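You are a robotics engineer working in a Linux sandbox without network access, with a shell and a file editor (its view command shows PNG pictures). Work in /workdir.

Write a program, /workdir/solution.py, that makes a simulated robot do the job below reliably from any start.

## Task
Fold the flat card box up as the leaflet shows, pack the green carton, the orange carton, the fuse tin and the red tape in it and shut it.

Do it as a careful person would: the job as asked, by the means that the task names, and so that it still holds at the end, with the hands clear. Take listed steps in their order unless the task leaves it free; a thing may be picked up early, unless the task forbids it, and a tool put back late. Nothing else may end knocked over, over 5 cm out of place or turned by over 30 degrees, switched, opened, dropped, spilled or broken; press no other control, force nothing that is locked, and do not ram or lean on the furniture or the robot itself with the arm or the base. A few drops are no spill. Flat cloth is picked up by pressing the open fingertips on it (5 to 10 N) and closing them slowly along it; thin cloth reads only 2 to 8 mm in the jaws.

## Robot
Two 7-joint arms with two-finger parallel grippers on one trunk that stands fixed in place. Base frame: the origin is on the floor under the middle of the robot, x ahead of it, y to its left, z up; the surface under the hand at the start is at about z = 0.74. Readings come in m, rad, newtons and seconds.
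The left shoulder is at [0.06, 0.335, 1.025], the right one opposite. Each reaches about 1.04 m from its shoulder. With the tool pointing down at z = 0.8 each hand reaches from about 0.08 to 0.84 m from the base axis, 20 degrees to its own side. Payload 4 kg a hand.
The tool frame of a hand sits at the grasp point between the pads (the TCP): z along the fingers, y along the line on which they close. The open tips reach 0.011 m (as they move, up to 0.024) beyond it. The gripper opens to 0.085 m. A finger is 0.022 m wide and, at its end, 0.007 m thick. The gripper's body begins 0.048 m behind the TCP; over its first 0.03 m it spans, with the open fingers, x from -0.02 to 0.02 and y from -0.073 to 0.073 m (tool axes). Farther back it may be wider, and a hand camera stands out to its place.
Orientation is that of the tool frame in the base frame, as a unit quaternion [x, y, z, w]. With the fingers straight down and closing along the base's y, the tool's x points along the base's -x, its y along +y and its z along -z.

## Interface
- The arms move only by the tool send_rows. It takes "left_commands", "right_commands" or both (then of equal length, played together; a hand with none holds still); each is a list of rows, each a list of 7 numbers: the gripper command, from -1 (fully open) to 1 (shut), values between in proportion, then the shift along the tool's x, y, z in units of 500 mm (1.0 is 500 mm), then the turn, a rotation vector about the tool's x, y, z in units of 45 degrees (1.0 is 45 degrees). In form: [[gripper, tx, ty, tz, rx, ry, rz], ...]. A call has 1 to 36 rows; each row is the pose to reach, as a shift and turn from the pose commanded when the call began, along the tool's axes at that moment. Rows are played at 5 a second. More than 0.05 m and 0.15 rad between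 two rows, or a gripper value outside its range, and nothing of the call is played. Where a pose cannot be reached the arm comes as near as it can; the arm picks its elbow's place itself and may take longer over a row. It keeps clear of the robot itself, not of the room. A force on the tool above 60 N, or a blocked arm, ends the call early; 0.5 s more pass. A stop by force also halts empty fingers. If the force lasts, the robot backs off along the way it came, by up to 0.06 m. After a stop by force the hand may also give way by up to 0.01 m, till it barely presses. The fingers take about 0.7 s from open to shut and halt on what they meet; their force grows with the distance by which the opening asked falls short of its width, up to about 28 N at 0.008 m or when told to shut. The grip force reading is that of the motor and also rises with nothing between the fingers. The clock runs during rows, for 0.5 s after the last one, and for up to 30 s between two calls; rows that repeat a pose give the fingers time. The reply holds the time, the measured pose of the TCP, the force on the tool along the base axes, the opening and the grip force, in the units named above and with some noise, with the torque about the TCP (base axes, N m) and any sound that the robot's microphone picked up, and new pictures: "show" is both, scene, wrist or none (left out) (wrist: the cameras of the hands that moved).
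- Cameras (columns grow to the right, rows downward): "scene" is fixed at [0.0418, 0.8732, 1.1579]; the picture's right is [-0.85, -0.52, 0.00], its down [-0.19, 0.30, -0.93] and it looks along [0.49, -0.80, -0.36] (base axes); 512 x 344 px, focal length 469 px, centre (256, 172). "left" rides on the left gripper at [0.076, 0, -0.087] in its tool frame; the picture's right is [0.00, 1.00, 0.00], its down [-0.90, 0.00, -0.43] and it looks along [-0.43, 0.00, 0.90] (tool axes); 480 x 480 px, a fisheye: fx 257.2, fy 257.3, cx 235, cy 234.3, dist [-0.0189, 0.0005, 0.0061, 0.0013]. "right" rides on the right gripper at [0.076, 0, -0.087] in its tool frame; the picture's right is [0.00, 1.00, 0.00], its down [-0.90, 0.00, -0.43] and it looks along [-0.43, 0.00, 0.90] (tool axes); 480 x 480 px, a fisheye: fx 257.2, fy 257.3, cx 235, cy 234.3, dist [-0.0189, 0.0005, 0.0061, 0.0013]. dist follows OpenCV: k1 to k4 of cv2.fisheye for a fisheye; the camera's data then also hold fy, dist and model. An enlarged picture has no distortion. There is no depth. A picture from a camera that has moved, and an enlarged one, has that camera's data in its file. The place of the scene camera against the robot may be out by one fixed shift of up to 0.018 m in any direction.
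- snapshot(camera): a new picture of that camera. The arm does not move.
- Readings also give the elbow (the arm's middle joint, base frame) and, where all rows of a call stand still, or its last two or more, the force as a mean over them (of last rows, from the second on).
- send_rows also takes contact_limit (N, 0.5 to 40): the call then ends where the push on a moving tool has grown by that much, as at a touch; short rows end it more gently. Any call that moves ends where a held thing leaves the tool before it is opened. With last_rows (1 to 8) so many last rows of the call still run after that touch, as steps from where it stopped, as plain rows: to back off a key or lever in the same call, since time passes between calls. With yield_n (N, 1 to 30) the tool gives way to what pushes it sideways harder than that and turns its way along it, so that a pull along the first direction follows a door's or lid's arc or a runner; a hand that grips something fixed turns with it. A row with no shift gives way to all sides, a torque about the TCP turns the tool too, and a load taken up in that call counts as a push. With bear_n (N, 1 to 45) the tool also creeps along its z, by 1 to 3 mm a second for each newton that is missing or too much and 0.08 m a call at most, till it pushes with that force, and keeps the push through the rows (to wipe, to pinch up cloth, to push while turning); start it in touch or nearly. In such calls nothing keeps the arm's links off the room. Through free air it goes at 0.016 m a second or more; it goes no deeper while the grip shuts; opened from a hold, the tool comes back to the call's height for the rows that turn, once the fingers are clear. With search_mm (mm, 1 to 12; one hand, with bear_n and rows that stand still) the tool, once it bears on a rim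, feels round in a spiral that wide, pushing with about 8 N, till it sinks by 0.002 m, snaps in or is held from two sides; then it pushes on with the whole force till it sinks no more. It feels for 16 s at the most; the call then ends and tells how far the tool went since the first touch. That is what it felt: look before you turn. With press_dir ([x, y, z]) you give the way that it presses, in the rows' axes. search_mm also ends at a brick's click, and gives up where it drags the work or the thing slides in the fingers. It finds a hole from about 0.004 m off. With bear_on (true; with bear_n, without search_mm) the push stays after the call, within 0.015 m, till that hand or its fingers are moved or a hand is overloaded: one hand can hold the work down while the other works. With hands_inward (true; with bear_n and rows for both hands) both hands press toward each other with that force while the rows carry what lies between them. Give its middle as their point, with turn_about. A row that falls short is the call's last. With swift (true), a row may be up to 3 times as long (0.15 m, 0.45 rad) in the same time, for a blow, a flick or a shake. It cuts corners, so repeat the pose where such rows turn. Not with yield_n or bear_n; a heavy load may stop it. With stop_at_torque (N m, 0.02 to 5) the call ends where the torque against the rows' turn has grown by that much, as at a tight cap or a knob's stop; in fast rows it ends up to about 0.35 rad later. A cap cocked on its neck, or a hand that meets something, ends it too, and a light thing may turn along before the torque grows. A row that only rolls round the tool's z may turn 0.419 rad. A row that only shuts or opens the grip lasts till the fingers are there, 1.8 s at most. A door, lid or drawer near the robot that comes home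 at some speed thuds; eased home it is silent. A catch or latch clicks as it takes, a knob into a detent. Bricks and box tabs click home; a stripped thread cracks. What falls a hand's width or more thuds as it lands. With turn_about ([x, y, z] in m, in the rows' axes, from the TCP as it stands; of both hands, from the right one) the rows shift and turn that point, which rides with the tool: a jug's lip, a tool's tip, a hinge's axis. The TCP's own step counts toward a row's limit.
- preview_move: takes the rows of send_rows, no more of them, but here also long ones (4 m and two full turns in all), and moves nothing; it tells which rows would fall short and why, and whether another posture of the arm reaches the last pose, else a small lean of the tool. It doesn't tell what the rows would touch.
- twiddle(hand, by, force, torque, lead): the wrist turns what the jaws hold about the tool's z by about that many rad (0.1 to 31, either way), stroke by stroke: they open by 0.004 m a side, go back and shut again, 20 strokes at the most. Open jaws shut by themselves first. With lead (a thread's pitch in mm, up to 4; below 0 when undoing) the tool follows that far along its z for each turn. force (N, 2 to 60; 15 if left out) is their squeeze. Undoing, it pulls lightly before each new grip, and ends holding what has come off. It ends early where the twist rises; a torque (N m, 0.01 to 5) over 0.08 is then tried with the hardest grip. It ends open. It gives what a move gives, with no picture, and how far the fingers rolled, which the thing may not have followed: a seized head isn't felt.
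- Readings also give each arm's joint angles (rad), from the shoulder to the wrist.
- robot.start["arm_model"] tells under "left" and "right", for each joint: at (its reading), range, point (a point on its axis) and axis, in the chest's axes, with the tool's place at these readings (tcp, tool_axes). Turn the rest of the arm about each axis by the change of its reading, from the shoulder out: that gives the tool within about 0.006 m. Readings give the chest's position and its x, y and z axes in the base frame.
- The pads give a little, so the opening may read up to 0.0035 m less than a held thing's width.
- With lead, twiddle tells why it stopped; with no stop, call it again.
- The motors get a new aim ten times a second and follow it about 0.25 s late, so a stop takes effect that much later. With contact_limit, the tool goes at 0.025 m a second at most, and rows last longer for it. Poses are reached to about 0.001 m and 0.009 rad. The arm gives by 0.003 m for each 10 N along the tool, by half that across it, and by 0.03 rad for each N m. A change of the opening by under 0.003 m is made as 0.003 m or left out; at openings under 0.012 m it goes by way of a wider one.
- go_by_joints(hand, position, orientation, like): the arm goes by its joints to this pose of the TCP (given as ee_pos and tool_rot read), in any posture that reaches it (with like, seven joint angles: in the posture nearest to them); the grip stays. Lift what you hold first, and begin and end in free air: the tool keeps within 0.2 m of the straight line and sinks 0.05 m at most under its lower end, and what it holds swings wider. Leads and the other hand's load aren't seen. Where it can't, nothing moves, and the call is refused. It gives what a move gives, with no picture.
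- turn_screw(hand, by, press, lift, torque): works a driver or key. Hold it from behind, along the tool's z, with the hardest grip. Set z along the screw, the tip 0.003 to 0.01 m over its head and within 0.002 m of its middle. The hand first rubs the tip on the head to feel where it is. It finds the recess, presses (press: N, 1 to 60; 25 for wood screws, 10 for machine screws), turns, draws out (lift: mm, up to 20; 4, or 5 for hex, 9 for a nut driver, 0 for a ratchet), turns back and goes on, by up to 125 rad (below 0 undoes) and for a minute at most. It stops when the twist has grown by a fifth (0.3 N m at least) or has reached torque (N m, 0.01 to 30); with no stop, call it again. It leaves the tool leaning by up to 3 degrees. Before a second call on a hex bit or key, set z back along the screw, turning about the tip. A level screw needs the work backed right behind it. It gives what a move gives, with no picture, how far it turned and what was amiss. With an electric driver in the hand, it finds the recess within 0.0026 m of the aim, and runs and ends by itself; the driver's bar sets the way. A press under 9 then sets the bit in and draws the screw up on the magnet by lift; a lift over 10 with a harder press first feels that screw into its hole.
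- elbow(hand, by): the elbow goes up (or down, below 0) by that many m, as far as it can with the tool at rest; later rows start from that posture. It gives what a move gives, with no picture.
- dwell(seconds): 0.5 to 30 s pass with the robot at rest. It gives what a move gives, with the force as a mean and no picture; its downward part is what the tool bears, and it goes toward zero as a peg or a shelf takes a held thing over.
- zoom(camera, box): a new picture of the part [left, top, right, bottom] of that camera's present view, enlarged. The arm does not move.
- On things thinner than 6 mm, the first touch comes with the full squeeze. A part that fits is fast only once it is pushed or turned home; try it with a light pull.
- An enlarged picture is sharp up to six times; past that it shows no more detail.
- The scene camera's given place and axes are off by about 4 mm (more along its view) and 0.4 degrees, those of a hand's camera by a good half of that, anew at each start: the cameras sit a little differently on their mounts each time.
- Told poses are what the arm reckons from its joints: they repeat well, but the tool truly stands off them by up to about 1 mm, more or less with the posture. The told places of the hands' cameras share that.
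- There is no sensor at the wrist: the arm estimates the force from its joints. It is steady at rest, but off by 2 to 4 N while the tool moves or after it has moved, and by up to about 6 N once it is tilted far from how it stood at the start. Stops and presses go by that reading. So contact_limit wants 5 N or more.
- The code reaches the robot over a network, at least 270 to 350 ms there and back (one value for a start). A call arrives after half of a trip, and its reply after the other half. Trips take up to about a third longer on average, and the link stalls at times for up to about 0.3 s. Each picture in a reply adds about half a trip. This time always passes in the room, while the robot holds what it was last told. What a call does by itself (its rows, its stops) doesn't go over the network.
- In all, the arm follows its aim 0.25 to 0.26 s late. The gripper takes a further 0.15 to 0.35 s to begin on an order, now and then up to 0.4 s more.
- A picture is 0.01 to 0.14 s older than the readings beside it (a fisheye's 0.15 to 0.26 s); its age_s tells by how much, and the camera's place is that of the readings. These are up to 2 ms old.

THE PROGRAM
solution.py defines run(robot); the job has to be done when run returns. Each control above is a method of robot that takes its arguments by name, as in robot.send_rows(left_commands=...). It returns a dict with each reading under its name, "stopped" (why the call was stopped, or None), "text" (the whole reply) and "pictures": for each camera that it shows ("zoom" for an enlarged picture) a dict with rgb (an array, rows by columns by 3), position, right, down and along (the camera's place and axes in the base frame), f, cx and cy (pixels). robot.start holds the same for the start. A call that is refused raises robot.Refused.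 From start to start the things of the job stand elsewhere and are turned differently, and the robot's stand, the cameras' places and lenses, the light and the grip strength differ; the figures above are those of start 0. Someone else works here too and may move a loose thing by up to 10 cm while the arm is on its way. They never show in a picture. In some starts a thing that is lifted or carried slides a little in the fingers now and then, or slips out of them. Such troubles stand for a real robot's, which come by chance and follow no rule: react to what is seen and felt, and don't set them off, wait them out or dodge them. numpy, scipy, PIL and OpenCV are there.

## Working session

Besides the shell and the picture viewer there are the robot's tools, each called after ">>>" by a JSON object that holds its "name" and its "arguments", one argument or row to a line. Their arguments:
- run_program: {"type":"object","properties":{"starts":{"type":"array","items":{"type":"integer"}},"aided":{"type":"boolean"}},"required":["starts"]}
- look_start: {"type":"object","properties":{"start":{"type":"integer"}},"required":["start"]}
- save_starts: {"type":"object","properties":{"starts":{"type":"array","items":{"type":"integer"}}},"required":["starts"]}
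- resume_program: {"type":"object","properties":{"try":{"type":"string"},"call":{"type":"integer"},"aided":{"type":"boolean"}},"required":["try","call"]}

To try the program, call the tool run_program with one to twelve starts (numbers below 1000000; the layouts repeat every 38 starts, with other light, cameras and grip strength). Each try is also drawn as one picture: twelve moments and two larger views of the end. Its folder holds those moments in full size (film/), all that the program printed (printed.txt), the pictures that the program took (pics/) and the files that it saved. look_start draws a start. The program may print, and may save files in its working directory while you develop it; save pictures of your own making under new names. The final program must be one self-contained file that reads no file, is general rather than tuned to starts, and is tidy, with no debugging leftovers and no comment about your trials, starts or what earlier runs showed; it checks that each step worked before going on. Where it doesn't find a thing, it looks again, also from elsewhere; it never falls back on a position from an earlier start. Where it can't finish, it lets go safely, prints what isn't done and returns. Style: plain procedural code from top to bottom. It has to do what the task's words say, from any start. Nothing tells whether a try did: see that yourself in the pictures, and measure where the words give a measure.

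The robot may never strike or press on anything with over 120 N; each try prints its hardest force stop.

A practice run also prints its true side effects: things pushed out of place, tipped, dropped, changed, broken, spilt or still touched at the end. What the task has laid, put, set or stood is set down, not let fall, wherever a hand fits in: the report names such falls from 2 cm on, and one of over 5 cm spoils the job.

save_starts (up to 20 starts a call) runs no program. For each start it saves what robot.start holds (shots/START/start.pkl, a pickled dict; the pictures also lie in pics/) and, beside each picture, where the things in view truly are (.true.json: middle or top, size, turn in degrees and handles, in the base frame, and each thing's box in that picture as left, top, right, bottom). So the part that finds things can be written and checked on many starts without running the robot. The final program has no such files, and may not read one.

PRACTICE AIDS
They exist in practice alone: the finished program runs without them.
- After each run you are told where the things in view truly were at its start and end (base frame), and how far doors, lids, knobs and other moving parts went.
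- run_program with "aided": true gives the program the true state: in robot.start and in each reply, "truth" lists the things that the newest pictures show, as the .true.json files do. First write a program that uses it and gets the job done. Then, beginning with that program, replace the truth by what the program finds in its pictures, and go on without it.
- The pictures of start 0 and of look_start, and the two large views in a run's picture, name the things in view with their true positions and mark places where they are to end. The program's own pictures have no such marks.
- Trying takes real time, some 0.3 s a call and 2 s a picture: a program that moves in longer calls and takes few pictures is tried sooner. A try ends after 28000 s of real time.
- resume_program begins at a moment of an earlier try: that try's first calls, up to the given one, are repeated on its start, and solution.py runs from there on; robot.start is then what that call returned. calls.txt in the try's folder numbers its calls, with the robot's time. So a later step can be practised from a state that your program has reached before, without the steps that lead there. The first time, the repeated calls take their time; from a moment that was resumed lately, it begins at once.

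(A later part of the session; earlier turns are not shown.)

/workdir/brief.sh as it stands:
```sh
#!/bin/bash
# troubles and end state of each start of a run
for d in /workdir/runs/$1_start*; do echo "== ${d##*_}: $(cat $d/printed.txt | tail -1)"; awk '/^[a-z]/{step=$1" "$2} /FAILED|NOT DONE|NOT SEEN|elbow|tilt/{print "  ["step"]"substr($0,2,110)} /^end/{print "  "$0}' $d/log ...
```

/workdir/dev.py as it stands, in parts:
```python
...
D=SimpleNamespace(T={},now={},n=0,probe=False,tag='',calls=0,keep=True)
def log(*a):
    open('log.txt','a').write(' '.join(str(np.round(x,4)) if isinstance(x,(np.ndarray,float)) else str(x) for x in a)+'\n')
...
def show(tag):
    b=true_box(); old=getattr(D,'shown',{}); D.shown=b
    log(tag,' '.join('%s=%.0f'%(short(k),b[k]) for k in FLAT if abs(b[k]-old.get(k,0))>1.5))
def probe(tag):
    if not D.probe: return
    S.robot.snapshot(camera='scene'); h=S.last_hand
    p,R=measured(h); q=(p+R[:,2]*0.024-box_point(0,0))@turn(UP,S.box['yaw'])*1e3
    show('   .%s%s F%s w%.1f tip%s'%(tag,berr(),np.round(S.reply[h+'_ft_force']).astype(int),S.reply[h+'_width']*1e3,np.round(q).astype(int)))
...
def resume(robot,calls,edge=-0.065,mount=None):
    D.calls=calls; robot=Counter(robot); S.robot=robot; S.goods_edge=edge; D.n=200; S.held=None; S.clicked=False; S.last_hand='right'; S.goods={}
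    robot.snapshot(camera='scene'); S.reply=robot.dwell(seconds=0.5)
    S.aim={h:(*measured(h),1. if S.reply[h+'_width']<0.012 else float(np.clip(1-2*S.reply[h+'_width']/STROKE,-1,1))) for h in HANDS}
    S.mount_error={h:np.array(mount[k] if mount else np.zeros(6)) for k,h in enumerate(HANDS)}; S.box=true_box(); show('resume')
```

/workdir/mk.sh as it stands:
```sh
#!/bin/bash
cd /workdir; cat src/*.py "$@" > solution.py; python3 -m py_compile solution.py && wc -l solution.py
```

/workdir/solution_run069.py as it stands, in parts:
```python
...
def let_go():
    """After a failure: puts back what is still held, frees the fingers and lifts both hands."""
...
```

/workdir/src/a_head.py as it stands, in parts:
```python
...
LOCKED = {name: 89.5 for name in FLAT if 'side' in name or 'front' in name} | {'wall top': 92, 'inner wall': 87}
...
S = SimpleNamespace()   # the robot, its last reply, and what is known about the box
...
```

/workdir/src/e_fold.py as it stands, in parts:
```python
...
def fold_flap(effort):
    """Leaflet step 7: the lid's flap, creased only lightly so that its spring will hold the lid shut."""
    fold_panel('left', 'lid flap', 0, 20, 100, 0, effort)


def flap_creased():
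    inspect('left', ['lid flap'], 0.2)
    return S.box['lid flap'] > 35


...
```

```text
truly, at the end (base frame, m): flat card box middle [0.512, 0.07, 0.741], turned 0.0 degrees; flat card box inside top [0.512, 0.072, 0.743], turned 0.0 degrees; red tape middle [0.55, 0.041, 0.752], turned -96.0 degrees; flat card box wall top middle [0.513, -0.008, 0.786], turned to 92.9 degrees (shut 90.0, open 0.0); flat card box lid flap middle [0.513, 0.0, 0.77], turned to 87.2 degrees (shut 90.0, open 0.0); flat card box front wall middle [0.513, -0.011, 0.764], turned to 89.4 degrees (shut 90.0, open 0.0); flat card box inner wall middle [0.513, -0.004, 0.764], turned to 86.2 degrees (shut 90.0, open 0.0); flat card box lid middle [0.512, 0.078, 0.787], turned to 92.2 degrees (shut 90.0, open 0.0); flat card box left lid wing middle [0.422, 0.074, 0.77], turned to 97.8 degrees (shut 90.0, open 0.0); flat card box right lid wing middle [0.602, 0.075, 0.77], turned to 98.1 degrees (shut 90.0, open 0.0); flat card box left side middle [0.415, 0.07, 0.764], turned to 89.6 degrees (shut 90.0, open 0.0); flat card box right side middle [0.609, 0.071, 0.764], turned to 89.6 degrees (shut 90.0, open 0.0); small goods board middle [0.396, -0.186, 0.745], turned 173.0 degrees; flat card box back wall middle [0.511, 0.153, 0.764], turned to 87.2 degrees (shut 90.0, open 0.0); flat card box left back ear middle [0.44, 0.148, 0.764], turned to 89.4 degrees (shut 90.0, open 0.0); flat card box right back ear middle [0.583, 0.149, 0.764], turned to 89.4 degrees (shut 90.0, open 0.0)
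truly, parts that move: flat card box right side turns from 90 (shut) to 0 (open) degrees: 0 at the start, 0 to 160.4 on the way, 89.6 at the end; flat card box right back ear turns from 90 (shut) to 0 (open) degrees: 0 at the start, -76.7 to 172 on the way, 89.4 at the end; flat card box back wall turns from 90 (shut) to 0 (open) degrees: -0 at the start, -0.1 to 90.7 on the way, 87.2 at the end; flat card box right front ear turns from 90 (shut) to 0 (open) degrees: -0 at the start, -76.8 to 161.7 on the way, 89.6 at the end; flat card box front wall turns from 90 (shut) to 0 (open) degrees: -0 at the start, -0 to 90.6 on the way, 89.4 at the end; flat card box wall top turns from 90 (shut) to 0 (open) degrees: -0 at the start, -0 to 118.1 on the way, 92.9 at the end; flat card box inner wall turns from 90 (shut) to 0 (open) degrees: 0 at the start, 0 to 112 on the way, 86.2 at the end; flat card box left side turns from 90 (shut) to 0 (open) degrees: 0 at the start, 0 to 160.8 on the way, 89.6 at the end
The box is folded, packed and shut.

start 2345: the program ran to its end; ended at 950 s after 383 calls; force stops 0; side effects: none; picture: runs/080_start2345/film.png
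truly, at the start (base frame, m): flat card box middle [0.484, 0.178, 0.741], turned -2.0 degrees; green carton middle [0.372, -0.117, 0.765], turned 72.0 degrees; flat card box inside top [0.484, 0.179, 0.743], turned -2.0 degrees; orange carton middle [0.452, -0.143, 0.763], turned 72.0 degrees; fuse tin middle [0.336, -0.228, 0.761], turned -18.0 degrees; red tape middle [0.415, -0.254, 0.76], turned -18.0 degrees; flat card box front wall middle [0.48, 0.074, 0.741], turned to -0.0 degrees (shut 90.0, open 0.0); flat card box right front ear middle [0.599, 0.066, 0.741], turned to -0.0 degrees (shut 90.0, open 0.0); flat card box wall top middle [0.479, 0.048, 0.741], turned to -0.0 degrees (shut 90.0, open 0.0); flat card box right side middle [0.603, 0.173, 0.741], turned to 0.0 degrees (shut 90.0, open 0.0); flat card box inner wall middle [0.478, 0.022, 0.741], turned to 0.0 degrees (shut 90.0, open 0.0); small goods board middle [0.393, -0.189, 0.745], turned -18.0 degrees; flat card box back wall middle [0.488, 0.282, 0.741], turned to -0.0 degrees (shut 90.0, open 0.0); flat card box right back ear middle [0.607, 0.277, 0.741], turned to 0.0 degrees (shut 90.0, open 0.0); flat card box left front ear middle [0.361, 0.076, 0.741], turned to -0.0 degrees (shut 90.0, open 0.0); flat card box left side middle [0.365, 0.182, 0.741], turned to 0.0 degrees (shut 90.0, open 0.0)
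truly, at the end (base frame, m): flat card box middle [0.512, 0.077, 0.741], turned 1.0 degrees; green carton middle [0.472, 0.109, 0.757], turned 1.0 degrees; flat card box inside top [0.512, 0.079, 0.743], turned 1.0 degrees; flat card box wall top middle [0.514, -0.001, 0.786], turned to 91.9 degrees (shut 90.0, open 0.0); flat card box lid flap middle [0.513, 0.007, 0.77], turned to 87.2 degrees (shut 90.0, open 0.0); flat card box front wall middle [0.514, -0.004, 0.764], turned to 89.3 degrees (shut 90.0, open 0.0); flat card box inner wall middle [0.514, 0.003, 0.764], turned to 87.2 degrees (shut 90.0, open 0.0); flat card box lid middle [0.512, 0.085, 0.787], turned to 92.2 degrees (shut 90.0, open 0.0); flat card box right lid wing middle [0.601, 0.083, 0.77], turned to 97.8 degrees (shut 90.0, open 0.0); flat card box left lid wing middle [0.422, 0.079, 0.77], turned to 96.9 degrees (shut 90.0, open 0.0); flat card box left side middle [0.415, 0.075, 0.764], turned to 89.4 degrees (shut 90.0, open 0.0); flat card box right side middle [0.609, 0.08, 0.764], turned to 89.4 degrees (shut 90.0, open 0.0); flat card box back wall middle [0.51, 0.16, 0.764], turned to 87.2 degrees (shut 90.0, open 0.0); small goods board middle [0.393, -0.189, 0.745], turned -18.0 degrees; flat card box left back ear middle [0.439, 0.154, 0.764], turned to 89.3 degrees (shut 90.0, open 0.0); flat card box right back ear middle [0.581, 0.157, 0.764], turned to 89.3 degrees (shut 90.0, open 0.0)
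truly, parts that move: flat card box front wall turns from 90 (shut) to 0 (open) degrees: -0 at the start, -0 to 90.6 on the way, 89.3 at the end; flat card box right front ear turns from 90 (shut) to 0 (open) degrees: -0 at the start, -73.9 to 161.3 on the way, 89.6 at the end; flat card box wall top turns from 90 (shut) to 0 (open) degrees: -0 at the start, -0 to 118.4 on the way, 91.9 at the end; flat card box right side turns from 90 (shut) to 0 (open) degrees: 0 at the start, 0 to 159.6 on the way, 89.4 at the end; flat card box inner wall turns from 90 (shut) to 0 (open) degrees: 0 at the start, 0 to 108.8 on the way, 87.2 at the end; flat card box back wall turns from 90 (shut) to 0 (open) degrees: -0 at the start, -0.1 to 90.8 on the way, 87.2 at the end; flat card box right back ear turns from 90 (shut) to 0 (open) degrees: 0 at the start, -73.9 to 172 on the way, 89.3 at the end; flat card box left front ear turns from 90 (shut) to 0 (open) degrees: -0 at the start, -78.9 to 164.5 on the way, 89.6 at the end
The box is folded, packed and shut.

start 2468: the program ran to its end; ended at 865 s after 367 calls; force stops 0; side effects: none; picture: runs/080_start2468/film.png
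truly, at the start (base frame, m): flat card box middle [0.436, 0.038, 0.741], turned -102.0 degrees; green carton middle [0.341, -0.297, 0.765], turned 163.0 degrees; flat card box inside top [0.438, 0.038, 0.743], turned -102.0 degrees; orange carton middle [0.365, -0.216, 0.763], turned 163.0 degrees; fuse tin middle [0.453, -0.33, 0.761], turned 73.0 degrees; red tape middle [0.477, -0.249, 0.76], turned 73.0 degrees; flat card box left back ear middle [0.562, 0.133, 0.741], turned to 0.0 degrees (shut 90.0, open 0.0); flat card box back wall middle [0.538, 0.017, 0.741], turned to -0.0 degrees (shut 90.0, open 0.0); flat card box left side middle [0.461, 0.155, 0.741], turned to 0.0 degrees (shut 90.0, open 0.0); flat card box left lid wing middle [0.66, 0.102, 0.741], turned to 0.0 degrees (shut 90.0, open 0.0); flat card box lid middle [0.635, -0.004, 0.741], turned to 0.0 degrees (shut 90.0, open 0.0); flat card box right back ear middle [0.513, -0.1, 0.741], turned to 0.0 degrees (shut 90.0, open 0.0); small goods board middle [0.412, -0.274, 0.745], turned 73.0 degrees; flat card box right side middle [0.411, -0.078, 0.741], turned to 0.0 degrees (shut 90.0, open 0.0); flat card box right lid wing middle [0.615, -0.111, 0.741], turned to 0.0 degrees (shut 90.0, open 0.0); flat card box front wall middle [0.334, 0.06, 0.741], turned to -0.0 degrees (shut 90.0, open 0.0)
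truly, at the end (base frame, m): flat card box middle [0.514, 0.029, 0.741], turned 1.0 degrees; flat card box inside top [0.514, 0.031, 0.743], turned 1.0 degrees; orange carton middle [0.556, 0.061, 0.755], turned -179.0 degrees; flat card box wall top middle [0.515, -0.05, 0.786], turned to 93.2 degrees (shut 90.0, open 0.0); flat card box lid flap middle [0.515, -0.041, 0.769], turned to 86.9 degrees (shut 90.0, open 0.0); flat card box front wall middle [0.515, -0.053, 0.764], turned to 89.4 degrees (shut 90.0, open 0.0); flat card box inner wall middle [0.515, -0.046, 0.764], turned to 85.9 degrees (shut 90.0, open 0.0); flat card box lid middle [0.514, 0.036, 0.787], turned to 92.5 degrees (shut 90.0, open 0.0); flat card box right lid wing middle [0.604, 0.034, 0.77], turned to 98.0 degrees (shut 90.0, open 0.0); flat card box left lid wing middle [0.424, 0.032, 0.77], turned to 97.1 degrees (shut 90.0, open 0.0); flat card box right side middle [0.611, 0.03, 0.764], turned to 89.6 degrees (shut 90.0, open 0.0); flat card box left side middle [0.417, 0.028, 0.764], turned to 89.6 degrees (shut 90.0, open 0.0); flat card box back wall middle [0.513, 0.112, 0.764], turned to 87.2 degrees (shut 90.0, open 0.0); flat card box right back ear middle [0.584, 0.108, 0.764], turned to 89.4 degrees (shut 90.0, open 0.0); flat card box left back ear middle [0.442, 0.107, 0.764], turned to 89.4 degrees (shut 90.0, open 0.0); small goods board middle [0.412, -0.274, 0.745], turned 73.0 degrees
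truly, parts that move: flat card box left back ear turns from 90 (shut) to 0 (open) degrees: 0 at the start, -78.9 to 172 on the way, 89.4 at the end; flat card box back wall turns from 90 (shut) to 0 (open) degrees: -0 at the start, -0.1 to 90.7 on the way, 87.2 at the end; flat card box left side turns from 90 (shut) to 0 (open) degrees: 0 at the start, 0 to 161 on the way, 89.6 at the end; flat card box left lid wing turns from 90 (shut) to 0 (open) degrees: 0 at the start, 0 to 172 on the way, 97.1 at the end; flat card box lid turns from 90 (shut) to 0 (open) degrees: 0 at the start, -0.9 to 92.5 on the way, 92.5 at the end; flat card box right back ear turns from 90 (shut) to 0 (open) degrees: 0 at the start, -76.6 to 172 on the way, 89.4 at the end; flat card box right side turns from 90 (shut) to 0 (open) degrees: 0 at the start, 0 to 160.3 on the way, 89.6 at the end; flat card box right lid wing turns from 90 (shut) to 0 (open) degrees: 0 at the start, 0 to 172 on the way, 98 at the end
The box is folded, packed and shut.

start 2579: the program ran to its end; ended at 944 s after 404 calls; force stops 0; side effects: none; picture: runs/080_start2579/film.png
truly, at the start (base frame, m): flat card box middle [0.509, 0.113, 0.741], turned -74.0 degrees; green carton middle [0.51, -0.263, 0.765], turned -65.0 degrees; flat card box inside top [0.511, 0.114, 0.743], turned -74.0 degrees; orange carton middle [0.433, -0.298, 0.763], turned -65.0 degrees; fuse tin middle [0.461, -0.156, 0.761], turned -155.0 degrees; red tape middle [0.384, -0.191, 0.76], turned -155.0 degrees; flat card box left side middle [0.475, 0.228, 0.741], turned to 0.0 degrees (shut 90.0, open 0.0); flat card box back wall middle [0.609, 0.143, 0.741], turned to -0.0 degrees (shut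 90.0, open 0.0); small goods board middle [0.446, -0.224, 0.745], turned -155.0 degrees; flat card box left back ear middle [0.575, 0.257, 0.741], turned to 0.0 degrees (shut 90.0, open 0.0); flat card box front wall middle [0.409, 0.084, 0.741], turned to -0.0 degrees (shut 90.0, open 0.0); flat card box left front ear middle [0.373, 0.197, 0.741], turned to -0.0 degrees (shut 90.0, open 0.0); flat card box wall top middle [0.384, 0.077, 0.741], turned to -0.0 degrees (shut 90.0, open 0.0); flat card box right side middle [0.543, -0.001, 0.741], turned to 0.0 degrees (shut 90.0, open 0.0); flat card box right back ear middle [0.642, 0.028, 0.741], turned to 0.0 degrees (shut 90.0, open 0.0); flat card box inner wall middle [0.36, 0.069, 0.741], turned to 0.0 degrees (shut 90.0, open 0.0)
truly, at the end (base frame, m): flat card box middle [0.511, 0.023, 0.741], turned 2.0 degrees; flat card box inside top [0.511, 0.024, 0.743], turned 2.0 degrees; flat card box wall top middle [0.513, -0.056, 0.786], turned to 92.2 degrees (shut 90.0, open 0.0); flat card box front wall middle [0.513, -0.059, 0.764], turned to 89.3 degrees (shut 90.0, open 0.0); flat card box inner wall middle [0.513, -0.052, 0.764], turned to 86.9 degrees (shut 90.0, open 0.0); flat card box lid flap middle [0.513, -0.048, 0.765], turned to 85.8 degrees (shut 90.0, open 0.0); flat card box lid middle [0.511, 0.03, 0.785], turned to 93.8 degrees (shut 90.0, open 0.0); flat card box right lid wing middle [0.601, 0.029, 0.768], turned to 97.8 degrees (shut 90.0, open 0.0); flat card box left lid wing middle [0.421, 0.025, 0.768], turned to 96.9 degrees (shut 90.0, open 0.0); flat card box left side middle [0.415, 0.02, 0.764], turned to 89.4 degrees (shut 90.0, open 0.0); flat card box right side middle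 [0.608, 0.025, 0.764], turned to 89.4 degrees (shut 90.0, open 0.0); small goods board middle [0.446, -0.224, 0.745], turned -155.0 degrees; flat card box back wall middle [0.509, 0.105, 0.764], turned to 87.3 degrees (shut 90.0, open 0.0); flat card box left back ear middle [0.438, 0.099, 0.764], turned to 89.4 degrees (shut 90.0, open 0.0); flat card box right back ear middle [0.58, 0.103, 0.764], turned to 89.4 degrees (shut 90.0, open 0.0)
truly, parts that move: flat card box left side turns from 90 (shut) to 0 (open) degrees: 0 at the start, 0 to 160.6 on the way, 89.4 at the end; flat card box back wall turns from 90 (shut) to 0 (open) degrees: -0 at the start, -0.2 to 90.7 on the way, 87.3 at the end; flat card box left back ear turns from 90 (shut) to 0 (open) degrees: 0 at the start, -77.7 to 172 on the way, 89.4 at the end; flat card box front wall turns from 90 (shut) to 0 (open) degrees: -0 at the start, -0 to 90.6 on the way, 89.3 at the end; flat card box left front ear turns from 90 (shut) to 0 (open) degrees: -0 at the start, -77.8 to 163.7 on the way, 89.6 at the end; flat card box wall top turns from 90 (shut) to 0 (open) degrees: -0 at the start, -0 to 119.9 on the way, 92.2 at the end; flat card box right side turns from 90 (shut) to 0 (open) degrees: 0 at the start, 0 to 160.2 on the way, 89.4 at the end; flat card box right back ear turns from 90 (shut) to 0 (open) degrees: 0 at the start, -76 to 172 on the way, 89.4 at the end
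The box is folded, packed and shut.

start 2690: the program ran to its end; ended at 866 s after 363 calls; force stops 0; side effects: none; picture: runs/080_start2690/film.png
truly, at the start (base frame, m): flat card box middle [0.463, 0.032, 0.741], turned -93.0 degrees; green carton middle [0.346, -0.257, 0.765], turned -178.0 degrees; flat card box inside top [0.465, 0.031, 0.743], turned -93.0 degrees; orange carton middle [0.342, -0.173, 0.763], turned -178.0 degrees; fuse tin middle [0.463, -0.252, 0.761], turned 92.0 degrees; red tape middle [0.459, -0.168, 0.76], turned 92.0 degrees; flat card box left back ear middle [0.574, 0.144, 0.741], turned to 0.0 degrees (shut 90.0, open 0.0); flat card box back wall middle [0.567, 0.025, 0.741], turned to -0.0 degrees (shut 90.0, open 0.0); flat card box left side middle [0.47, 0.15, 0.741], turned to 0.0 degrees (shut 90.0, open 0.0); flat card box left lid wing middle [0.676, 0.128, 0.741], turned to 0.0 degrees (shut 90.0, open 0.0); flat card box lid middle [0.666, 0.019, 0.741], turned to 0.0 degrees (shut 90.0, open 0.0); small goods board middle [0.406, -0.213, 0.745], turned 92.0 degrees; flat card box front wall middle [0.359, 0.038, 0.741], turned to -0.0 degrees (shut 90.0, open 0.0); flat card box right back ear middle [0.56, -0.093, 0.741], turned to 0.0 degrees (shut 90.0, open 0.0); flat card box left front ear middle [0.364, 0.157, 0.741], turned to -0.0 degrees (shut 90.0, open 0.0); flat card box right side middle [0.456, -0.087, 0.741], turned to 0.0 degrees (shut 90.0, open 0.0)
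truly, at the end (base frame, m): flat card box middle [0.508, 0.024, 0.741], turned 0.0 degrees; flat card box inside top [0.508, 0.026, 0.743], turned 0.0 degrees; orange carton middle [0.55, 0.057, 0.755], turned -179.0 degrees; red tape middle [0.549, 0.0, 0.752], turned -177.0 degrees; flat card box wall top middle [0.508, -0.054, 0.786], turned to 92.9 degrees (shut 90.0, open 0.0); flat card box front wall middle [0.508, -0.058, 0.764], turned to 89.4 degrees (shut 90.0, open 0.0); flat card box lid flap middle [0.508, -0.046, 0.769], turned to 86.8 degrees (shut 90.0, open 0.0); flat card box inner wall middle [0.508, -0.051, 0.764], turned to 86.2 degrees (shut 90.0, open 0.0); flat card box lid middle [0.508, 0.031, 0.787], turned to 92.7 degrees (shut 90.0, open 0.0); flat card box left lid wing middle [0.418, 0.028, 0.769], turned to 96.9 degrees (shut 90.0, open 0.0); flat card box right lid wing middle [0.597, 0.029, 0.77], turned to 97.9 degrees (shut 90.0, open 0.0); flat card box left side middle [0.411, 0.023, 0.764], turned to 89.5 degrees (shut 90.0, open 0.0); flat card box right side middle [0.604, 0.025, 0.764], turned to 89.5 degrees (shut 90.0, open 0.0); small goods board middle [0.406, -0.213, 0.745], turned 92.0 degrees; flat card box back wall middle [0.507, 0.107, 0.764], turned to 87.2 degrees (shut 90.0, open 0.0); flat card box left back ear middle [0.436, 0.102, 0.764], turned to 89.4 degrees (shut 90.0, open 0.0)
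truly, parts that move: flat card box left back ear turns from 90 (shut) to 0 (open) degrees: 0 at the start, -78.7 to 172 on the way, 89.4 at the end; flat card box back wall turns from 90 (shut) to 0 (open) degrees: -0 at the start, -0.3 to 90.7 on the way, 87.2 at the end; flat card box left side turns from 90 (shut) to 0 (open) degrees: 0 at the start, 0 to 160.9 on the way, 89.5 at the end; flat card box left lid wing turns from 90 (shut) to 0 (open) degrees: 0 at the start, 0 to 172 on the way, 96.9 at the end; flat card box lid turns from 90 (shut) to 0 (open) degrees: 0 at the start, -1.2 to 92.7 on the way, 92.7 at the end; flat card box front wall turns from 90 (shut) to 0 (open) degrees: -0 at the start, -0 to 90.6 on the way, 89.4 at the end; flat card box right back ear turns from 90 (shut) to 0 (open) degrees: 0 at the start, -75.6 to 172 on the way, 89.4 at the end; flat card box left front ear turns from 90 (shut) to 0 (open) degrees: -0 at the start, -78.7 to 165.1 on the way, 89.6 at the end
The box is folded, packed and shut.

start 2801: the program ran to its end; ended at 1145 s after 478 calls; force stops 0; side effects: none; picture: runs/080_start2801/film.png
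truly, at the start (base frame, m): flat card box middle [0.484, 0.178, 0.741], turned -2.0 degrees; green carton middle [0.372, -0.117, 0.765], turned 72.0 degrees; flat card box inside top [0.484, 0.179, 0.743], turned -2.0 degrees; orange carton middle [0.452, -0.143, 0.763], turned 72.0 degrees; fuse tin middle [0.336, -0.228, 0.761], turned -18.0 degrees; red tape middle [0.415, -0.254, 0.76], turned -18.0 degrees; flat card box right side middle [0.603, 0.173, 0.741], turned to 0.0 degrees (shut 90.0, open 0.0); flat card box front wall middle [0.48, 0.074, 0.741], turned to -0.0 degrees (shut 90.0, open 0.0); flat card box back wall middle [0.488, 0.282, 0.741], turned to -0.0 degrees (shut 90.0, open 0.0); flat card box wall top middle [0.479, 0.048, 0.741], turned to -0.0 degrees (shut 90.0, open 0.0); flat card box right front ear middle [0.599, 0.066, 0.741], turned to -0.0 degrees (shut 90.0, open 0.0); flat card box right back ear middle [0.607, 0.277, 0.741], turned to 0.0 degrees (shut 90.0, open 0.0); flat card box inner wall middle [0.478, 0.022, 0.741], turned to 0.0 degrees (shut 90.0, open 0.0); flat card box left side middle [0.365, 0.182, 0.741], turned to 0.0 degrees (shut 90.0, open 0.0); flat card box left front ear middle [0.361, 0.076, 0.741], turned to -0.0 degrees (shut 90.0, open 0.0); flat card box left back ear middle [0.369, 0.286, 0.741], turned to 0.0 degrees (shut 90.0, open 0.0)
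truly, at the end (base frame, m): flat card box middle [0.516, 0.06, 0.741], turned 1.0 degrees; green carton middle [0.476, 0.092, 0.757], turned 0.0 degrees; flat card box inside top [0.516, 0.062, 0.743], turned 1.0 degrees; flat card box wall top middle [0.517, -0.019, 0.786], turned to 92.9 degrees (shut 90.0, open 0.0); flat card box front wall middle [0.517, -0.022, 0.764], turned to 89.4 degrees (shut 90.0, open 0.0); flat card box inner wall middle [0.517, -0.015, 0.764], turned to 86.2 degrees (shut 90.0, open 0.0); flat card box lid flap middle [0.517, -0.01, 0.765], turned to 85.7 degrees (shut 90.0, open 0.0); flat card box lid middle [0.516, 0.067, 0.785], turned to 93.8 degrees (shut 90.0, open 0.0); flat card box left lid wing middle [0.426, 0.063, 0.768], turned to 96.4 degrees (shut 90.0, open 0.0); flat card box right lid wing middle [0.606, 0.066, 0.768], turned to 97.5 degrees (shut 90.0, open 0.0); flat card box left side middle [0.419, 0.059, 0.764], turned to 89.5 degrees (shut 90.0, open 0.0); flat card box right side middle [0.613, 0.061, 0.764], turned to 89.5 degrees (shut 90.0, open 0.0); small goods board middle [0.393, -0.189, 0.745], turned -18.0 degrees; flat card box back wall middle [0.515, 0.143, 0.764], turned to 87.3 degrees (shut 90.0, open 0.0); flat card box left back ear middle [0.444, 0.138, 0.764], turned to 89.4 degrees (shut 90.0, open 0.0); flat card box right back ear middle [0.586, 0.139, 0.764], turned to 89.4 degrees (shut 90.0, open 0.0)
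truly, parts that move: flat card box right side turns from 90 (shut) to 0 (open) degrees: 0 at the start, 0 to 159 on the way, 89.5 at the end; flat card box front wall turns from 90 (shut) to 0 (open) degrees: -0 at the start, -0 to 90.7 on the way, 89.4 at the end; flat card box back wall turns from 90 (shut) to 0 (open) degrees: -0 at the start, -0.1 to 90.8 on the way, 87.3 at the end; flat card box wall top turns from 90 (shut) to 0 (open) degrees: -0 at the start, -0 to 118 on the way, 92.9 at the end; flat card box right front ear turns from 90 (shut) to 0 (open) degrees: -0 at the start, -71.9 to 161.3 on the way, 89.6 at the end; flat card box right back ear turns from 90 (shut) to 0 (open) degrees: 0 at the start, -71.8 to 172 on the way, 89.4 at the end; flat card box inner wall turns from 90 (shut) to 0 (open) degrees: 0 at the start, 0 to 109.7 on the way, 86.2 at the end; flat card box left side turns from 90 (shut) to 0 (open) degrees: 0 at the start, 0 to 161.5 on the way, 89.5 at the end
The box is folded, packed and shut.

start 2912: the program ran to its end; ended at 904 s after 361 calls; force stops 0; side effects: none; picture: runs/080_start2912/film.png
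truly, at the start (base frame, m): flat card box middle [0.563, 0.127, 0.741], turned 5.0 degrees; green carton middle [0.486, -0.183, 0.765], turned 42.0 degrees; flat card box inside top [0.563, 0.129, 0.743], turned 5.0 degrees; orange carton middle [0.543, -0.245, 0.763], turned 42.0 degrees; fuse tin middle [0.4, -0.262, 0.761], turned -48.0 degrees; red tape middle [0.456, -0.324, 0.76], turned -48.0 degrees; flat card box left side middle [0.444, 0.117, 0.741], turned to 0.0 degrees (shut 90.0, open 0.0); flat card box left front ear middle [0.454, 0.01, 0.741], turned to -0.0 degrees (shut 90.0, open 0.0); small goods board middle [0.469, -0.256, 0.745], turned -48.0 degrees; flat card box front wall middle [0.572, 0.023, 0.741], turned to -0.0 degrees (shut 90.0, open 0.0); flat card box wall top middle [0.575, -0.002, 0.741], turned to -0.0 degrees (shut 90.0, open 0.0); flat card box left back ear middle [0.435, 0.22, 0.741], turned to 0.0 degrees (shut 90.0, open 0.0); flat card box inner wall middle [0.577, -0.028, 0.741], turned to 0.0 degrees (shut 90.0, open 0.0); flat card box back wall middle [0.554, 0.231, 0.741], turned to -0.0 degrees (shut 90.0, open 0.0); flat card box right side middle [0.682, 0.138, 0.741], turned to 0.0 degrees (shut 90.0, open 0.0); flat card box right front ear middle [0.691, 0.032, 0.741], turned to -0.0 degrees (shut 90.0, open 0.0)
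truly, at the end (base frame, m): flat card box middle [0.513, 0.027, 0.741], turned 1.0 degrees; flat card box inside top [0.513, 0.029, 0.743], turned 1.0 degrees; flat card box wall top middle [0.514, -0.051, 0.786], turned to 93.7 degrees (shut 90.0, open 0.0); flat card box lid flap middle [0.514, -0.043, 0.769], turned to 86.9 degrees (shut 90.0, open 0.0); flat card box front wall middle [0.514, -0.055, 0.764], turned to 89.4 degrees (shut 90.0, open 0.0); flat card box inner wall middle [0.514, -0.047, 0.764], turned to 85.4 degrees (shut 90.0, open 0.0); flat card box lid middle [0.513, 0.034, 0.787], turned to 92.5 degrees (shut 90.0, open 0.0); flat card box left lid wing middle [0.423, 0.03, 0.77], turned to 97.9 degrees (shut 90.0, open 0.0); flat card box right lid wing middle [0.602, 0.033, 0.77], turned to 98.3 degrees (shut 90.0, open 0.0); flat card box left side middle [0.416, 0.026, 0.764], turned to 89.6 degrees (shut 90.0, open 0.0); flat card box right side middle [0.61, 0.029, 0.764], turned to 89.6 degrees (shut 90.0, open 0.0); small goods board middle [0.469, -0.256, 0.745], turned -48.0 degrees; flat card box back wall middle [0.512, 0.11, 0.764], turned to 87.2 degrees (shut 90.0, open 0.0); flat card box left back ear middle [0.44, 0.105, 0.764], turned to 89.4 degrees (shut 90.0, open 0.0); flat card box right back ear middle [0.583, 0.107, 0.764], turned to 89.4 degrees (shut 90.0, open 0.0); blue t-shirt middle [0.703, 0.584, 0.786], its own corners (two of the hem, then the upper outer ends) [[0.661, 0.486, 0.742], [0.679, 0.518, 0.741], [0.742, 0.487, 0.77], [0.729, 0.488, 0.744]], the middle of its top edge [0.724, 0.643, 0.819], 12% lying open
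truly, parts that move: flat card box left side turns from 90 (shut) to 0 (open) degrees: 0 at the start, 0 to 160.9 on the way, 89.6 at the end; flat card box left front ear turns from 90 (shut) to 0 (open) degrees: -0 at the start, -78.6 to 162.5 on the way, 89.6 at the end; flat card box front wall turns from 90 (shut) to 0 (open) degrees: -0 at the start, -0 to 90.6 on the way, 89.4 at the end; flat card box wall top turns from 90 (shut) to 0 (open) degrees: -0 at the start, -0 to 118.4 on the way, 93.7 at the end; flat card box left back ear turns from 90 (shut) to 0 (open) degrees: 0 at the start, -78.6 to 172 on the way, 89.4 at the end; flat card box inner wall turns from 90 (shut) to 0 (open) degrees: 0 at the start, 0 to 108.6 on the way, 85.4 at the end; flat card box back wall turns from 90 (shut) to 0 (open) degrees: -0 at the start, -0.1 to 90.7 on the way, 87.2 at the end; flat card box right side turns from 90 (shut) to 0 (open) degrees: 0 at the start, 0 to 160.1 on the way, 89.6 at the end
The box is folded, packed and shut.
```

```bash
cd /workdir; ./brief.sh 080 6; for f in runs/080_start*/log.txt; do echo $(grep -A3 '^fold_flap' $f | grep -o "e([^)]*)  LF.*") '|' $(sed -n '/^shut_lid/,$p' $f | grep -E '\.(backed|fold|tuck)' | head -3 | sed -E 's/e\([^)]*\) F\[([^]]*)\] w0.0 tip\[[^]]*\]/ [\1]/; s/ (.BE|.FE|.LW)=[0-9]+//g'); done
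```

```text
== start198: The box is folded, packed and shut.
  [shut_lid call] NOT DONE call 365
  end 
== start2003: The box is folded, packed and shut.
  end lid=92 LF=87
== start2110: Not done: shutting the lid (shut lid failed: the box has moved).
  [fold_side right] NOT DONE call 40
  [shut_lid call] NOT DONE call 380
  [shut_lid call] FAILED the box has moved call 384
  [shut_lid call] NOT DONE call 388
  [shut_lid call] look54 r 0.39/0.52 NOT SEEN  BW87/53 lid93/56 LF90/24
  [shut_lid call] NOT DONE call 432
== start2222: The box is folded, packed and shut.
  end lid=92 LF=87
== start2345: The box is folded, packed and shut.
  [fold_side left] NOT DONE call 38
  end lid=92 LF=87
== start2468: The box is folded, packed and shut.
  end lid=92 LF=87
== start2579: The box is folded, packed and shut.
  [lock_front call] FAILED the inner wall did not go down call 146
  [lock_front call] NOT DONE call 151
  [shut_lid call] NOT DONE call 384
  end 
== start2690: The box is folded, packed and shut.
  end lid=93 LF=87
== start2801: The box is folded, packed and shut.
  [fold_side left] NOT DONE call 40
  [fold_side left] NOT DONE call 61
  [fold_side left] NOT DONE call 82
  [fold_side left] NOT DONE call 103
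  [pack fuse] FAILED the fingers missed the fuse tin call 389
  [pack fuse] NOT DONE call 396
== start2912: The box is folded, packed and shut.
  end lid=92 LF=87
== start770: The box is folded, packed and shut.
  [fold_side right] NOT DONE call 70
  end lid=92 LF=87
== start871: The box is folded, packed and shut.
  [fold_side left] NOT DONE call 38
  end lid=93 LF=87
e(-0.4,1.9,-0.6) LF53/49 | .backed [ 2 3 -1] lid=69 LF=54 .fold [ 0 -12 5] BW=85 lid=76 LF=104 .tuck [ 0 -12 8] lid=86 LF=101
e(0.2,-0.6,0.4) LF52/50 | .backed [1 3 0] lid=69 LF=53 .fold [ 0 -11 5] BW=85 lid=76 LF=103 .tuck [ 0 -13 7] lid=85
e(-1.3,0.3,-0.3) LF47/40 | .backed [2 2 0] lid=70 LF=45 .fold [-2 -1 2] lid=79 LF=41 .tuck [-4 0 11] lid=89 LF=8
e(0.8,1.3,0.0) LF52/48 | .backed [ 4 -2 0] lid=70 .fold [ -1 -10 5] BW=85 lid=76 LF=88 .tuck [ 2 -6 4] lid=82 LF=105
e(-0.1,0.3,-0.4) LF49/49 | .backed [ 0 3 -1] lid=69 LF=55 .fold [ 0 -10 5] BW=85 lid=75 LF=104 .tuck [ -3 -12 7] lid=85 LF=102
e(0.8,2.0,-0.3) LF56/48 | .backed [ 0 3 -1] lid=70 LF=52 .fold [ 0 -12 3] BW=85 lid=76 LF=95 .tuck [ 0 -12 6] lid=85 LF=101
e(-0.9,1.1,0.1) LF49/48 | .backed [-2 2 0] lid=70 LF=50 .fold [ -2 -14 3] BW=85 lid=76 LF=92 .tuck [ -1 -13 8] lid=86 LF=97
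e(-0.8,-0.9,-0.0) LF50/49 | .backed [-1 3 0] lid=69 LF=56 .fold [ -2 -11 4] BW=85 lid=76 LF=109 .tuck [ -4 -12 6] lid=85 LF=103
e(-1.2,0.2,0.0) LF51/49 | .backed [-1 3 2] lid=69 LF=57 .fold [ 0 -9 6] BW=85 lid=76 LF=108 .tuck [ 0 -11 9] lid=85 LF=104
e(0.0,1.6,-0.2) LF54/48 | .backed [ 0 1 -2] lid=68 LF=60 .fold [ 0 -10 4] BW=85 lid=75 LF=113 .tuck [ -1 -13 6] lid=84 LF=111
e(-0.1,3.1,-0.2) LF56/48 | .backed [-1 2 0] lid=68 LF=58 .fold [ -2 -10 3] BW=85 lid=75 LF=112 .tuck [ -2 -12 4] lid=85 LF=106
e(1.3,-0.8,0.5) LF51/50 | .backed [-2 6 0] lid=69 LF=55 .fold [ 2 -10 3] BW=85 lid=76 LF=108 .tuck [ -1 -12 5] lid=85 LF=102
```

```bash
cd /workdir; grep '^cal' runs/080_start2110/log.txt; sed -n '/^fold_wing right/,/^pack/p' runs/080_start2110/log.txt; sed -n '/^shut_lid/,$p' runs/080_start2110/log.txt | grep -v elbow | cut -c1-140 | grep -v '^   \.' ; grep -A8 '^fold_side left' runs/080_start2801/log.txt; grep -A14 '^fold_side left' runs/080_start2801/log.txt | tail -6; for s in 198 2579; do sed -n '/^shut_lid/,$p' runs/080_start$s/log.txt | grep look; done
```

```text
cal True e(-0.5,-1.1,-0.1) [1.9, -2.5, 6.9, -0.1, 0.3, -0.1] [-2.1, 0.5, -1.0, -0.0, 0.1, -0.1]
fold_wing right call 226
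  look31 r 0.93 e(0.1,0.7,-0.1) (0.515,0.059,0) 
  look32 l 0.90 e(-0.9,-0.0,-0.5)  RLW98/99
fold_flap call 247
  look33 r 0.95 e(0.6,0.6,-0.2) (0.514,0.058,1) 
  look34 l 0.84 e(-1.3,0.3,-0.3)  LF47/40
raise_back call 267
  look35 r 0.87 e(0.1,-0.2,0.0) (0.513,0.056,1) 
  look36 r 0.86 e(0.2,-0.0,-0.6)  BW34/34 lid0/-0 LF42/40
pack green carton call 288
shut_lid call 352
  look49 r 0.74 e(0.1,8.7,-0.1)  BW78/53 lid34/55 LF55/30
  NOT DONE call 380
  look50 r 0.67/0.67 e(1.0,-1.0,-0.4) (0.509,0.033,1) 
  FAILED the box has moved call 384
  look51 r 0.80 e(0.2,-0.7,-0.1)  BW46/53 lid63/55 LF54/30
  NOT DONE call 388
  look52 r 0.83 e(-0.4,-1.5,0.1) (0.509,0.033,1) 
  look53 r 0.79 e(-0.2,-0.7,0.3) (0.520,0.064,0) 
  look54 r 0.39/0.52 NOT SEEN  BW87/53 lid93/56 LF90/24
  look55 r 0.35/0.90 e(0.2,-2.3,-0.3)  BW87/53 lid92/56 LF90/24
  look56 r 0.76 e(0.2,-0.9,-0.2)  BW70/53 lid96/56 LF52/24
  NOT DONE call 432
  look57 r 0.83 e(-0.1,-0.1,0.3)  BW46/51 lid64/54 LF53/24
  NOT DONE call 450
  look58 r 0.78 e(0.4,-1.3,0.1) (0.521,0.009,0) 
  look59 r 0.74 e(0.3,-0.6,-0.2) (0.520,0.065,0) 
  look60 r 0.81 e(-0.4,8.8,0.1)  BW87/53 lid92/57 LF90/19
  look61 r 0.80 e(0.4,-1.3,-0.2)  BW70/53 lid92/56 LF51/24
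  NOT DONE call 492
  look62 r 0.65/0.87 e(0.2,-0.5,-0.0)  BW46/50 lid62/54 LF56/24
  NOT DONE call 510
  FAILED shut lid failed: the box has moved call 510
end lid=54
fold_side left call 19
  look9 r 1.00 e(-0.7,0.2,-0.1) (0.484,0.178,-2) 
  look10 l 0.98 e(-0.4,-0.4,-0.0)  LS0/0 LFE0/0 LBE0/0
  NOT DONE call 40
  look11 r 1.00 e(-0.4,-0.2,-0.5) (0.485,0.176,-3) 
  look12 l 0.99 e(-0.5,-0.4,-0.2)  LS6/2 LFE0/0 LBE0/0
  NOT DONE call 61
  look13 r 0.99 e(-0.6,-0.5,0.3) (0.487,0.174,-5) 
  look14 l 0.99 e(-0.7,-0.6,-0.2)  LS9/2 LFE0/0 LBE0/0
  NOT DONE call 82
  look15 r 0.84 e(-1.4,0.3,-0.3) (0.491,0.171,-6) 
  look16 l 0.99 e(-0.3,-0.0,-0.1)  LS17/15 LFE0/0 LBE0/0
  NOT DONE call 103
  look17 r 1.00 e(-0.4,0.0,0.1) (0.493,0.168,-8) 
  look18 l 0.92 e(-0.2,-0.6,-0.1)  LS90/92 LFE-40/-42 LBE-42/-42
  look48 r 0.84 e(0.1,-0.1,-0.1)  BW87/87 lid94/92 LF90/87
  look49 r 0.79 e(-1.4,-0.9,-0.2)  BW78/87 lid90/92 LF86/87
  look50 r 0.85 e(-0.2,-0.3,-0.1)  BW87/87 lid95/94 LF90/86
  look51 r 0.83 e(0.2,-1.3,-0.3)  BW87/87 lid94/94 LF90/86
  look49 r 0.85 e(-0.4,0.3,-0.0)  BW87/87 lid94/92 LF90/87
  look50 r 0.79 e(0.0,-0.8,0.0)  BW78/87 lid90/92 LF86/87
  look51 r 0.85 e(-0.5,-0.1,0.1)  BW87/87 lid95/94 LF90/86
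  look52 r 0.80 e(0.4,-0.6,0.2)  BW87/87 lid94/94 LF90/86
```

```bash
cd /workdir; cat > x9.py <<'E'
_move=move
def move(hand,*aims,**k):
    if not D.probe or hand!='left': return _move(hand,*aims,**k)
    chunks=[aims[i:i+3] for i in range(0,len(aims),3)] if len(aims)>8 and D.split else [aims]
    for c in chunks:
        r=_move(hand,*c,**k); probe('m%d'%len(c))
    return r
D.split=False
def run(robot):
    resume(robot,247,-0.07,[[1.9, -2.5, 6.9, -0.1, 0.3, -0.1],[-2.1, 0.5, -1.0, -0.0, 0.1, -0.1]])
    S.box.update(LOCKED); S.box['x']-=0.0009
    D.probe=True
    try: fold_flap(0)
    except Failed as e: let_go()
    D.probe=False
    flap_creased()
    show('end')
E
./mk.sh dev.py x9.py
```

```text
1482 solution.py
```

>>> {"name": "resume_program", "arguments": {
  "try": "080_start2110",
  "call": 247,
  "aided": true
}}

```text
start 2110: the program ran to its end; ended at 644 s after 32 calls; force stops 0; side effects: none; picture: runs/081_start2110/film.png
truly, at the start (base frame, m): flat card box middle [0.432, 0.115, 0.741], turned 5.0 degrees; green carton middle [0.381, -0.144, 0.765], turned 44.0 degrees; flat card box inside top [0.432, 0.117, 0.743], turned 5.0 degrees; orange carton middle [0.439, -0.204, 0.763], turned 44.0 degrees; fuse tin middle [0.296, -0.225, 0.761], turned -46.0 degrees; red tape middle [0.355, -0.285, 0.76], turned -46.0 degrees; flat card box right side middle [0.55, 0.125, 0.741], turned to 0.0 degrees (shut 90.0, open 0.0); flat card box right front ear middle [0.559, 0.019, 0.741], turned to -0.0 degrees (shut 90.0, open 0.0); flat card box front wall middle [0.441, 0.011, 0.741], turned to -0.0 degrees (shut 90.0, open 0.0); flat card box wall top middle [0.443, -0.014, 0.741], turned to -0.0 degrees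 (shut 90.0, open 0.0); flat card box right back ear middle [0.541, 0.229, 0.741], turned to 0.0 degrees (shut 90.0, open 0.0); flat card box inner wall middle [0.445, -0.04, 0.741], turned to 0.0 degrees (shut 90.0, open 0.0); flat card box back wall middle [0.423, 0.219, 0.741], turned to -0.0 degrees (shut 90.0, open 0.0); small goods board middle [0.365, -0.217, 0.745], turned -46.0 degrees; flat card box left side middle [0.313, 0.105, 0.741], turned to 0.0 degrees (shut 90.0, open 0.0); flat card box left front ear middle [0.322, -0.001, 0.741], turned to -0.0 degrees (shut 90.0, open 0.0)
truly, at the end (base frame, m): flat card box middle [0.513, 0.057, 0.742], turned 1.0 degrees; green carton middle [0.381, -0.144, 0.765], turned 44.0 degrees; flat card box inside top [0.513, 0.059, 0.743], turned 1.0 degrees; orange carton middle [0.439, -0.204, 0.763], turned 44.0 degrees; fuse tin middle [0.296, -0.225, 0.761], turned -46.0 degrees; red tape middle [0.355, -0.285, 0.76], turned -46.0 degrees; flat card box lid middle [0.509, 0.26, 0.741], turned to 0.0 degrees (shut 90.0, open 0.0); flat card box back wall middle [0.511, 0.161, 0.742], turned to -0.0 degrees (shut 90.0, open 0.0); flat card box right lid wing middle [0.599, 0.265, 0.759], turned to 98.7 degrees (shut 90.0, open 0.0); flat card box left lid wing middle [0.42, 0.262, 0.759], turned to 99.0 degrees (shut 90.0, open 0.0); flat card box right back ear middle [0.583, 0.134, 0.764], turned to 94.7 degrees (shut 90.0, open 0.0); flat card box left back ear middle [0.44, 0.131, 0.764], turned to 95.7 degrees (shut 90.0, open 0.0); flat card box lid flap middle [0.508, 0.348, 0.755], turned to 49.3 degrees (shut 90.0, open 0.0); flat card box right side middle [0.609, 0.059, 0.764], turned to 89.5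 degrees (shut 90.0, open 0.0); flat card box left side middle [0.416, 0.055, 0.764], turned to 89.5 degrees (shut 90.0, open 0.0); small goods board middle [0.365, -0.217, 0.745], turned -46.0 degrees
truly, parts that move: flat card box right side turns from 90 (shut) to 0 (open) degrees: 0 at the start, 0 to 160.6 on the way, 89.5 at the end; flat card box right front ear turns from 90 (shut) to 0 (open) degrees: -0 at the start, -77.7 to 160.4 on the way, 89.6 at the end; flat card box front wall turns from 90 (shut) to 0 (open) degrees: -0 at the start, -0 to 90.6 on the way, 89.4 at the end; flat card box wall top turns from 90 (shut) to 0 (open) degrees: -0 at the start, -0 to 117.4 on the way, 92.9 at the end; flat card box right back ear turns from 90 (shut) to 0 (open) degrees: 0 at the start, -77.6 to 172 on the way, 94.7 at the end; flat card box inner wall turns from 90 (shut) to 0 (open) degrees: 0 at the start, 0 to 109.5 on the way, 86.2 at the end; flat card box back wall turns from 90 (shut) to 0 (open) degrees: -0 at the start, -0.1 to 0.7 on the way, -0 at the end; flat card box left side turns from 90 (shut) to 0 (open) degrees: 0 at the start, 0 to 160.7 on the way, 89.5 at the end
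```

```bash
cd /workdir; cat runs/081_start2110/log.txt | grep -v elbow | cut -c1-200
```

```text
resume LS=90 LBE=96 LLW=99 RS=90 RBE=95 RLW=99
  look201 r 0.95 e(0.5,0.3,-0.2) (0.514,0.058,1) 
   .m1e(-1.2,-1.8,0.0) F[ 0 -1 -1] w85.1 tip[ -1 282  -4] WT=93 IW=86
   .m1e(-1.2,-1.8,0.0) F[-2  0  5] w85.5 tip[  0 283 -10] 
   .m1e(-1.2,-1.8,0.0) F[ 0 10  2] w85.5 tip[  0 273 -10] 
   .m10e(-1.2,-0.8,0.0) F[-1  9  6] w85.5 tip[  0 260  17] LF=48
   .m2e(-1.2,-0.8,0.0) F[ 0 -3 -1] w85.1 tip[  0 285  24] LF=21
   .m1e(-1.2,-0.8,0.0) F[ 0 -2  0] w85.1 tip[ -1 285  41] 
   .m1e(-1.2,-0.8,0.0) F[ 0 -1  1] w0.0 tip[  0 334  59] 
   .m1e(-1.2,-0.8,0.0) F[1 0 1] w0.0 tip[  0 335   3] 
   .m18e(-1.2,-0.8,0.0) F[2 4 1] w0.0 tip[  1 285  26] LF=96
   .m7e(-1.2,-0.8,0.0) F[2 1 0] w0.0 tip[  0 309  55] LF=49
  look202 l 0.87 e(-1.4,0.5,-0.2)  LF55/49
end 
```

```bash
cd /workdir; sed -n 247,268p runs/080_start2110/calls.txt | awk '{printf "%s:%.1f ",$1,$2-p; p=$2}'; echo; sed -n 225,246p runs/080_start2912/calls.txt | awk '{printf "%s:%.1f ",$1,$2-p; p=$2}'; echo;  sed -n 246,267p runs/071_start770/calls.txt | awk '{printf "%s:%.1f ",$1,$2-p; p=$2}'; echo; grep '^fold_flap' runs/080_start2912/log.txt; cat > x9.py <<'E'
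def run(robot):
    log(robot.start['stopped'], robot.start['text'][:700])
    resume(robot,247,-0.07)
    S.last_hand='left'; D.probe=True; probe('top')
E
./mk.sh dev.py x9.py
```

```text
247:590.9 248:5.1 249:0.4 250:1.9 251:2.4 252:1.6 253:4.3 254:1.7 255:2.2 256:2.7 257:3.3 258:2.2 259:1.3 260:2.0 261:1.5 262:4.6 263:2.9 264:1.6 265:1.4 266:4.3 267:0.3 268:4.4 
225:566.5 226:0.4 227:5.9 228:0.3 229:2.8 230:2.5 231:1.7 232:3.6 233:2.5 234:2.1 235:2.7 236:3.1 237:3.1 238:1.3 239:2.1 240:1.4 241:4.7 242:2.8 243:1.6 244:1.5 245:4.3 246:0.3 
246:582.3 247:5.7 248:0.3 249:1.9 250:2.4 251:1.6 252:4.2 253:1.6 254:1.8 255:2.6 256:3.2 257:2.4 258:1.4 259:1.9 260:1.5 261:4.6 262:2.6 263:1.6 264:1.4 265:4.4 266:0.2 267:4.4 
fold_flap call 226
1469 solution.py
```

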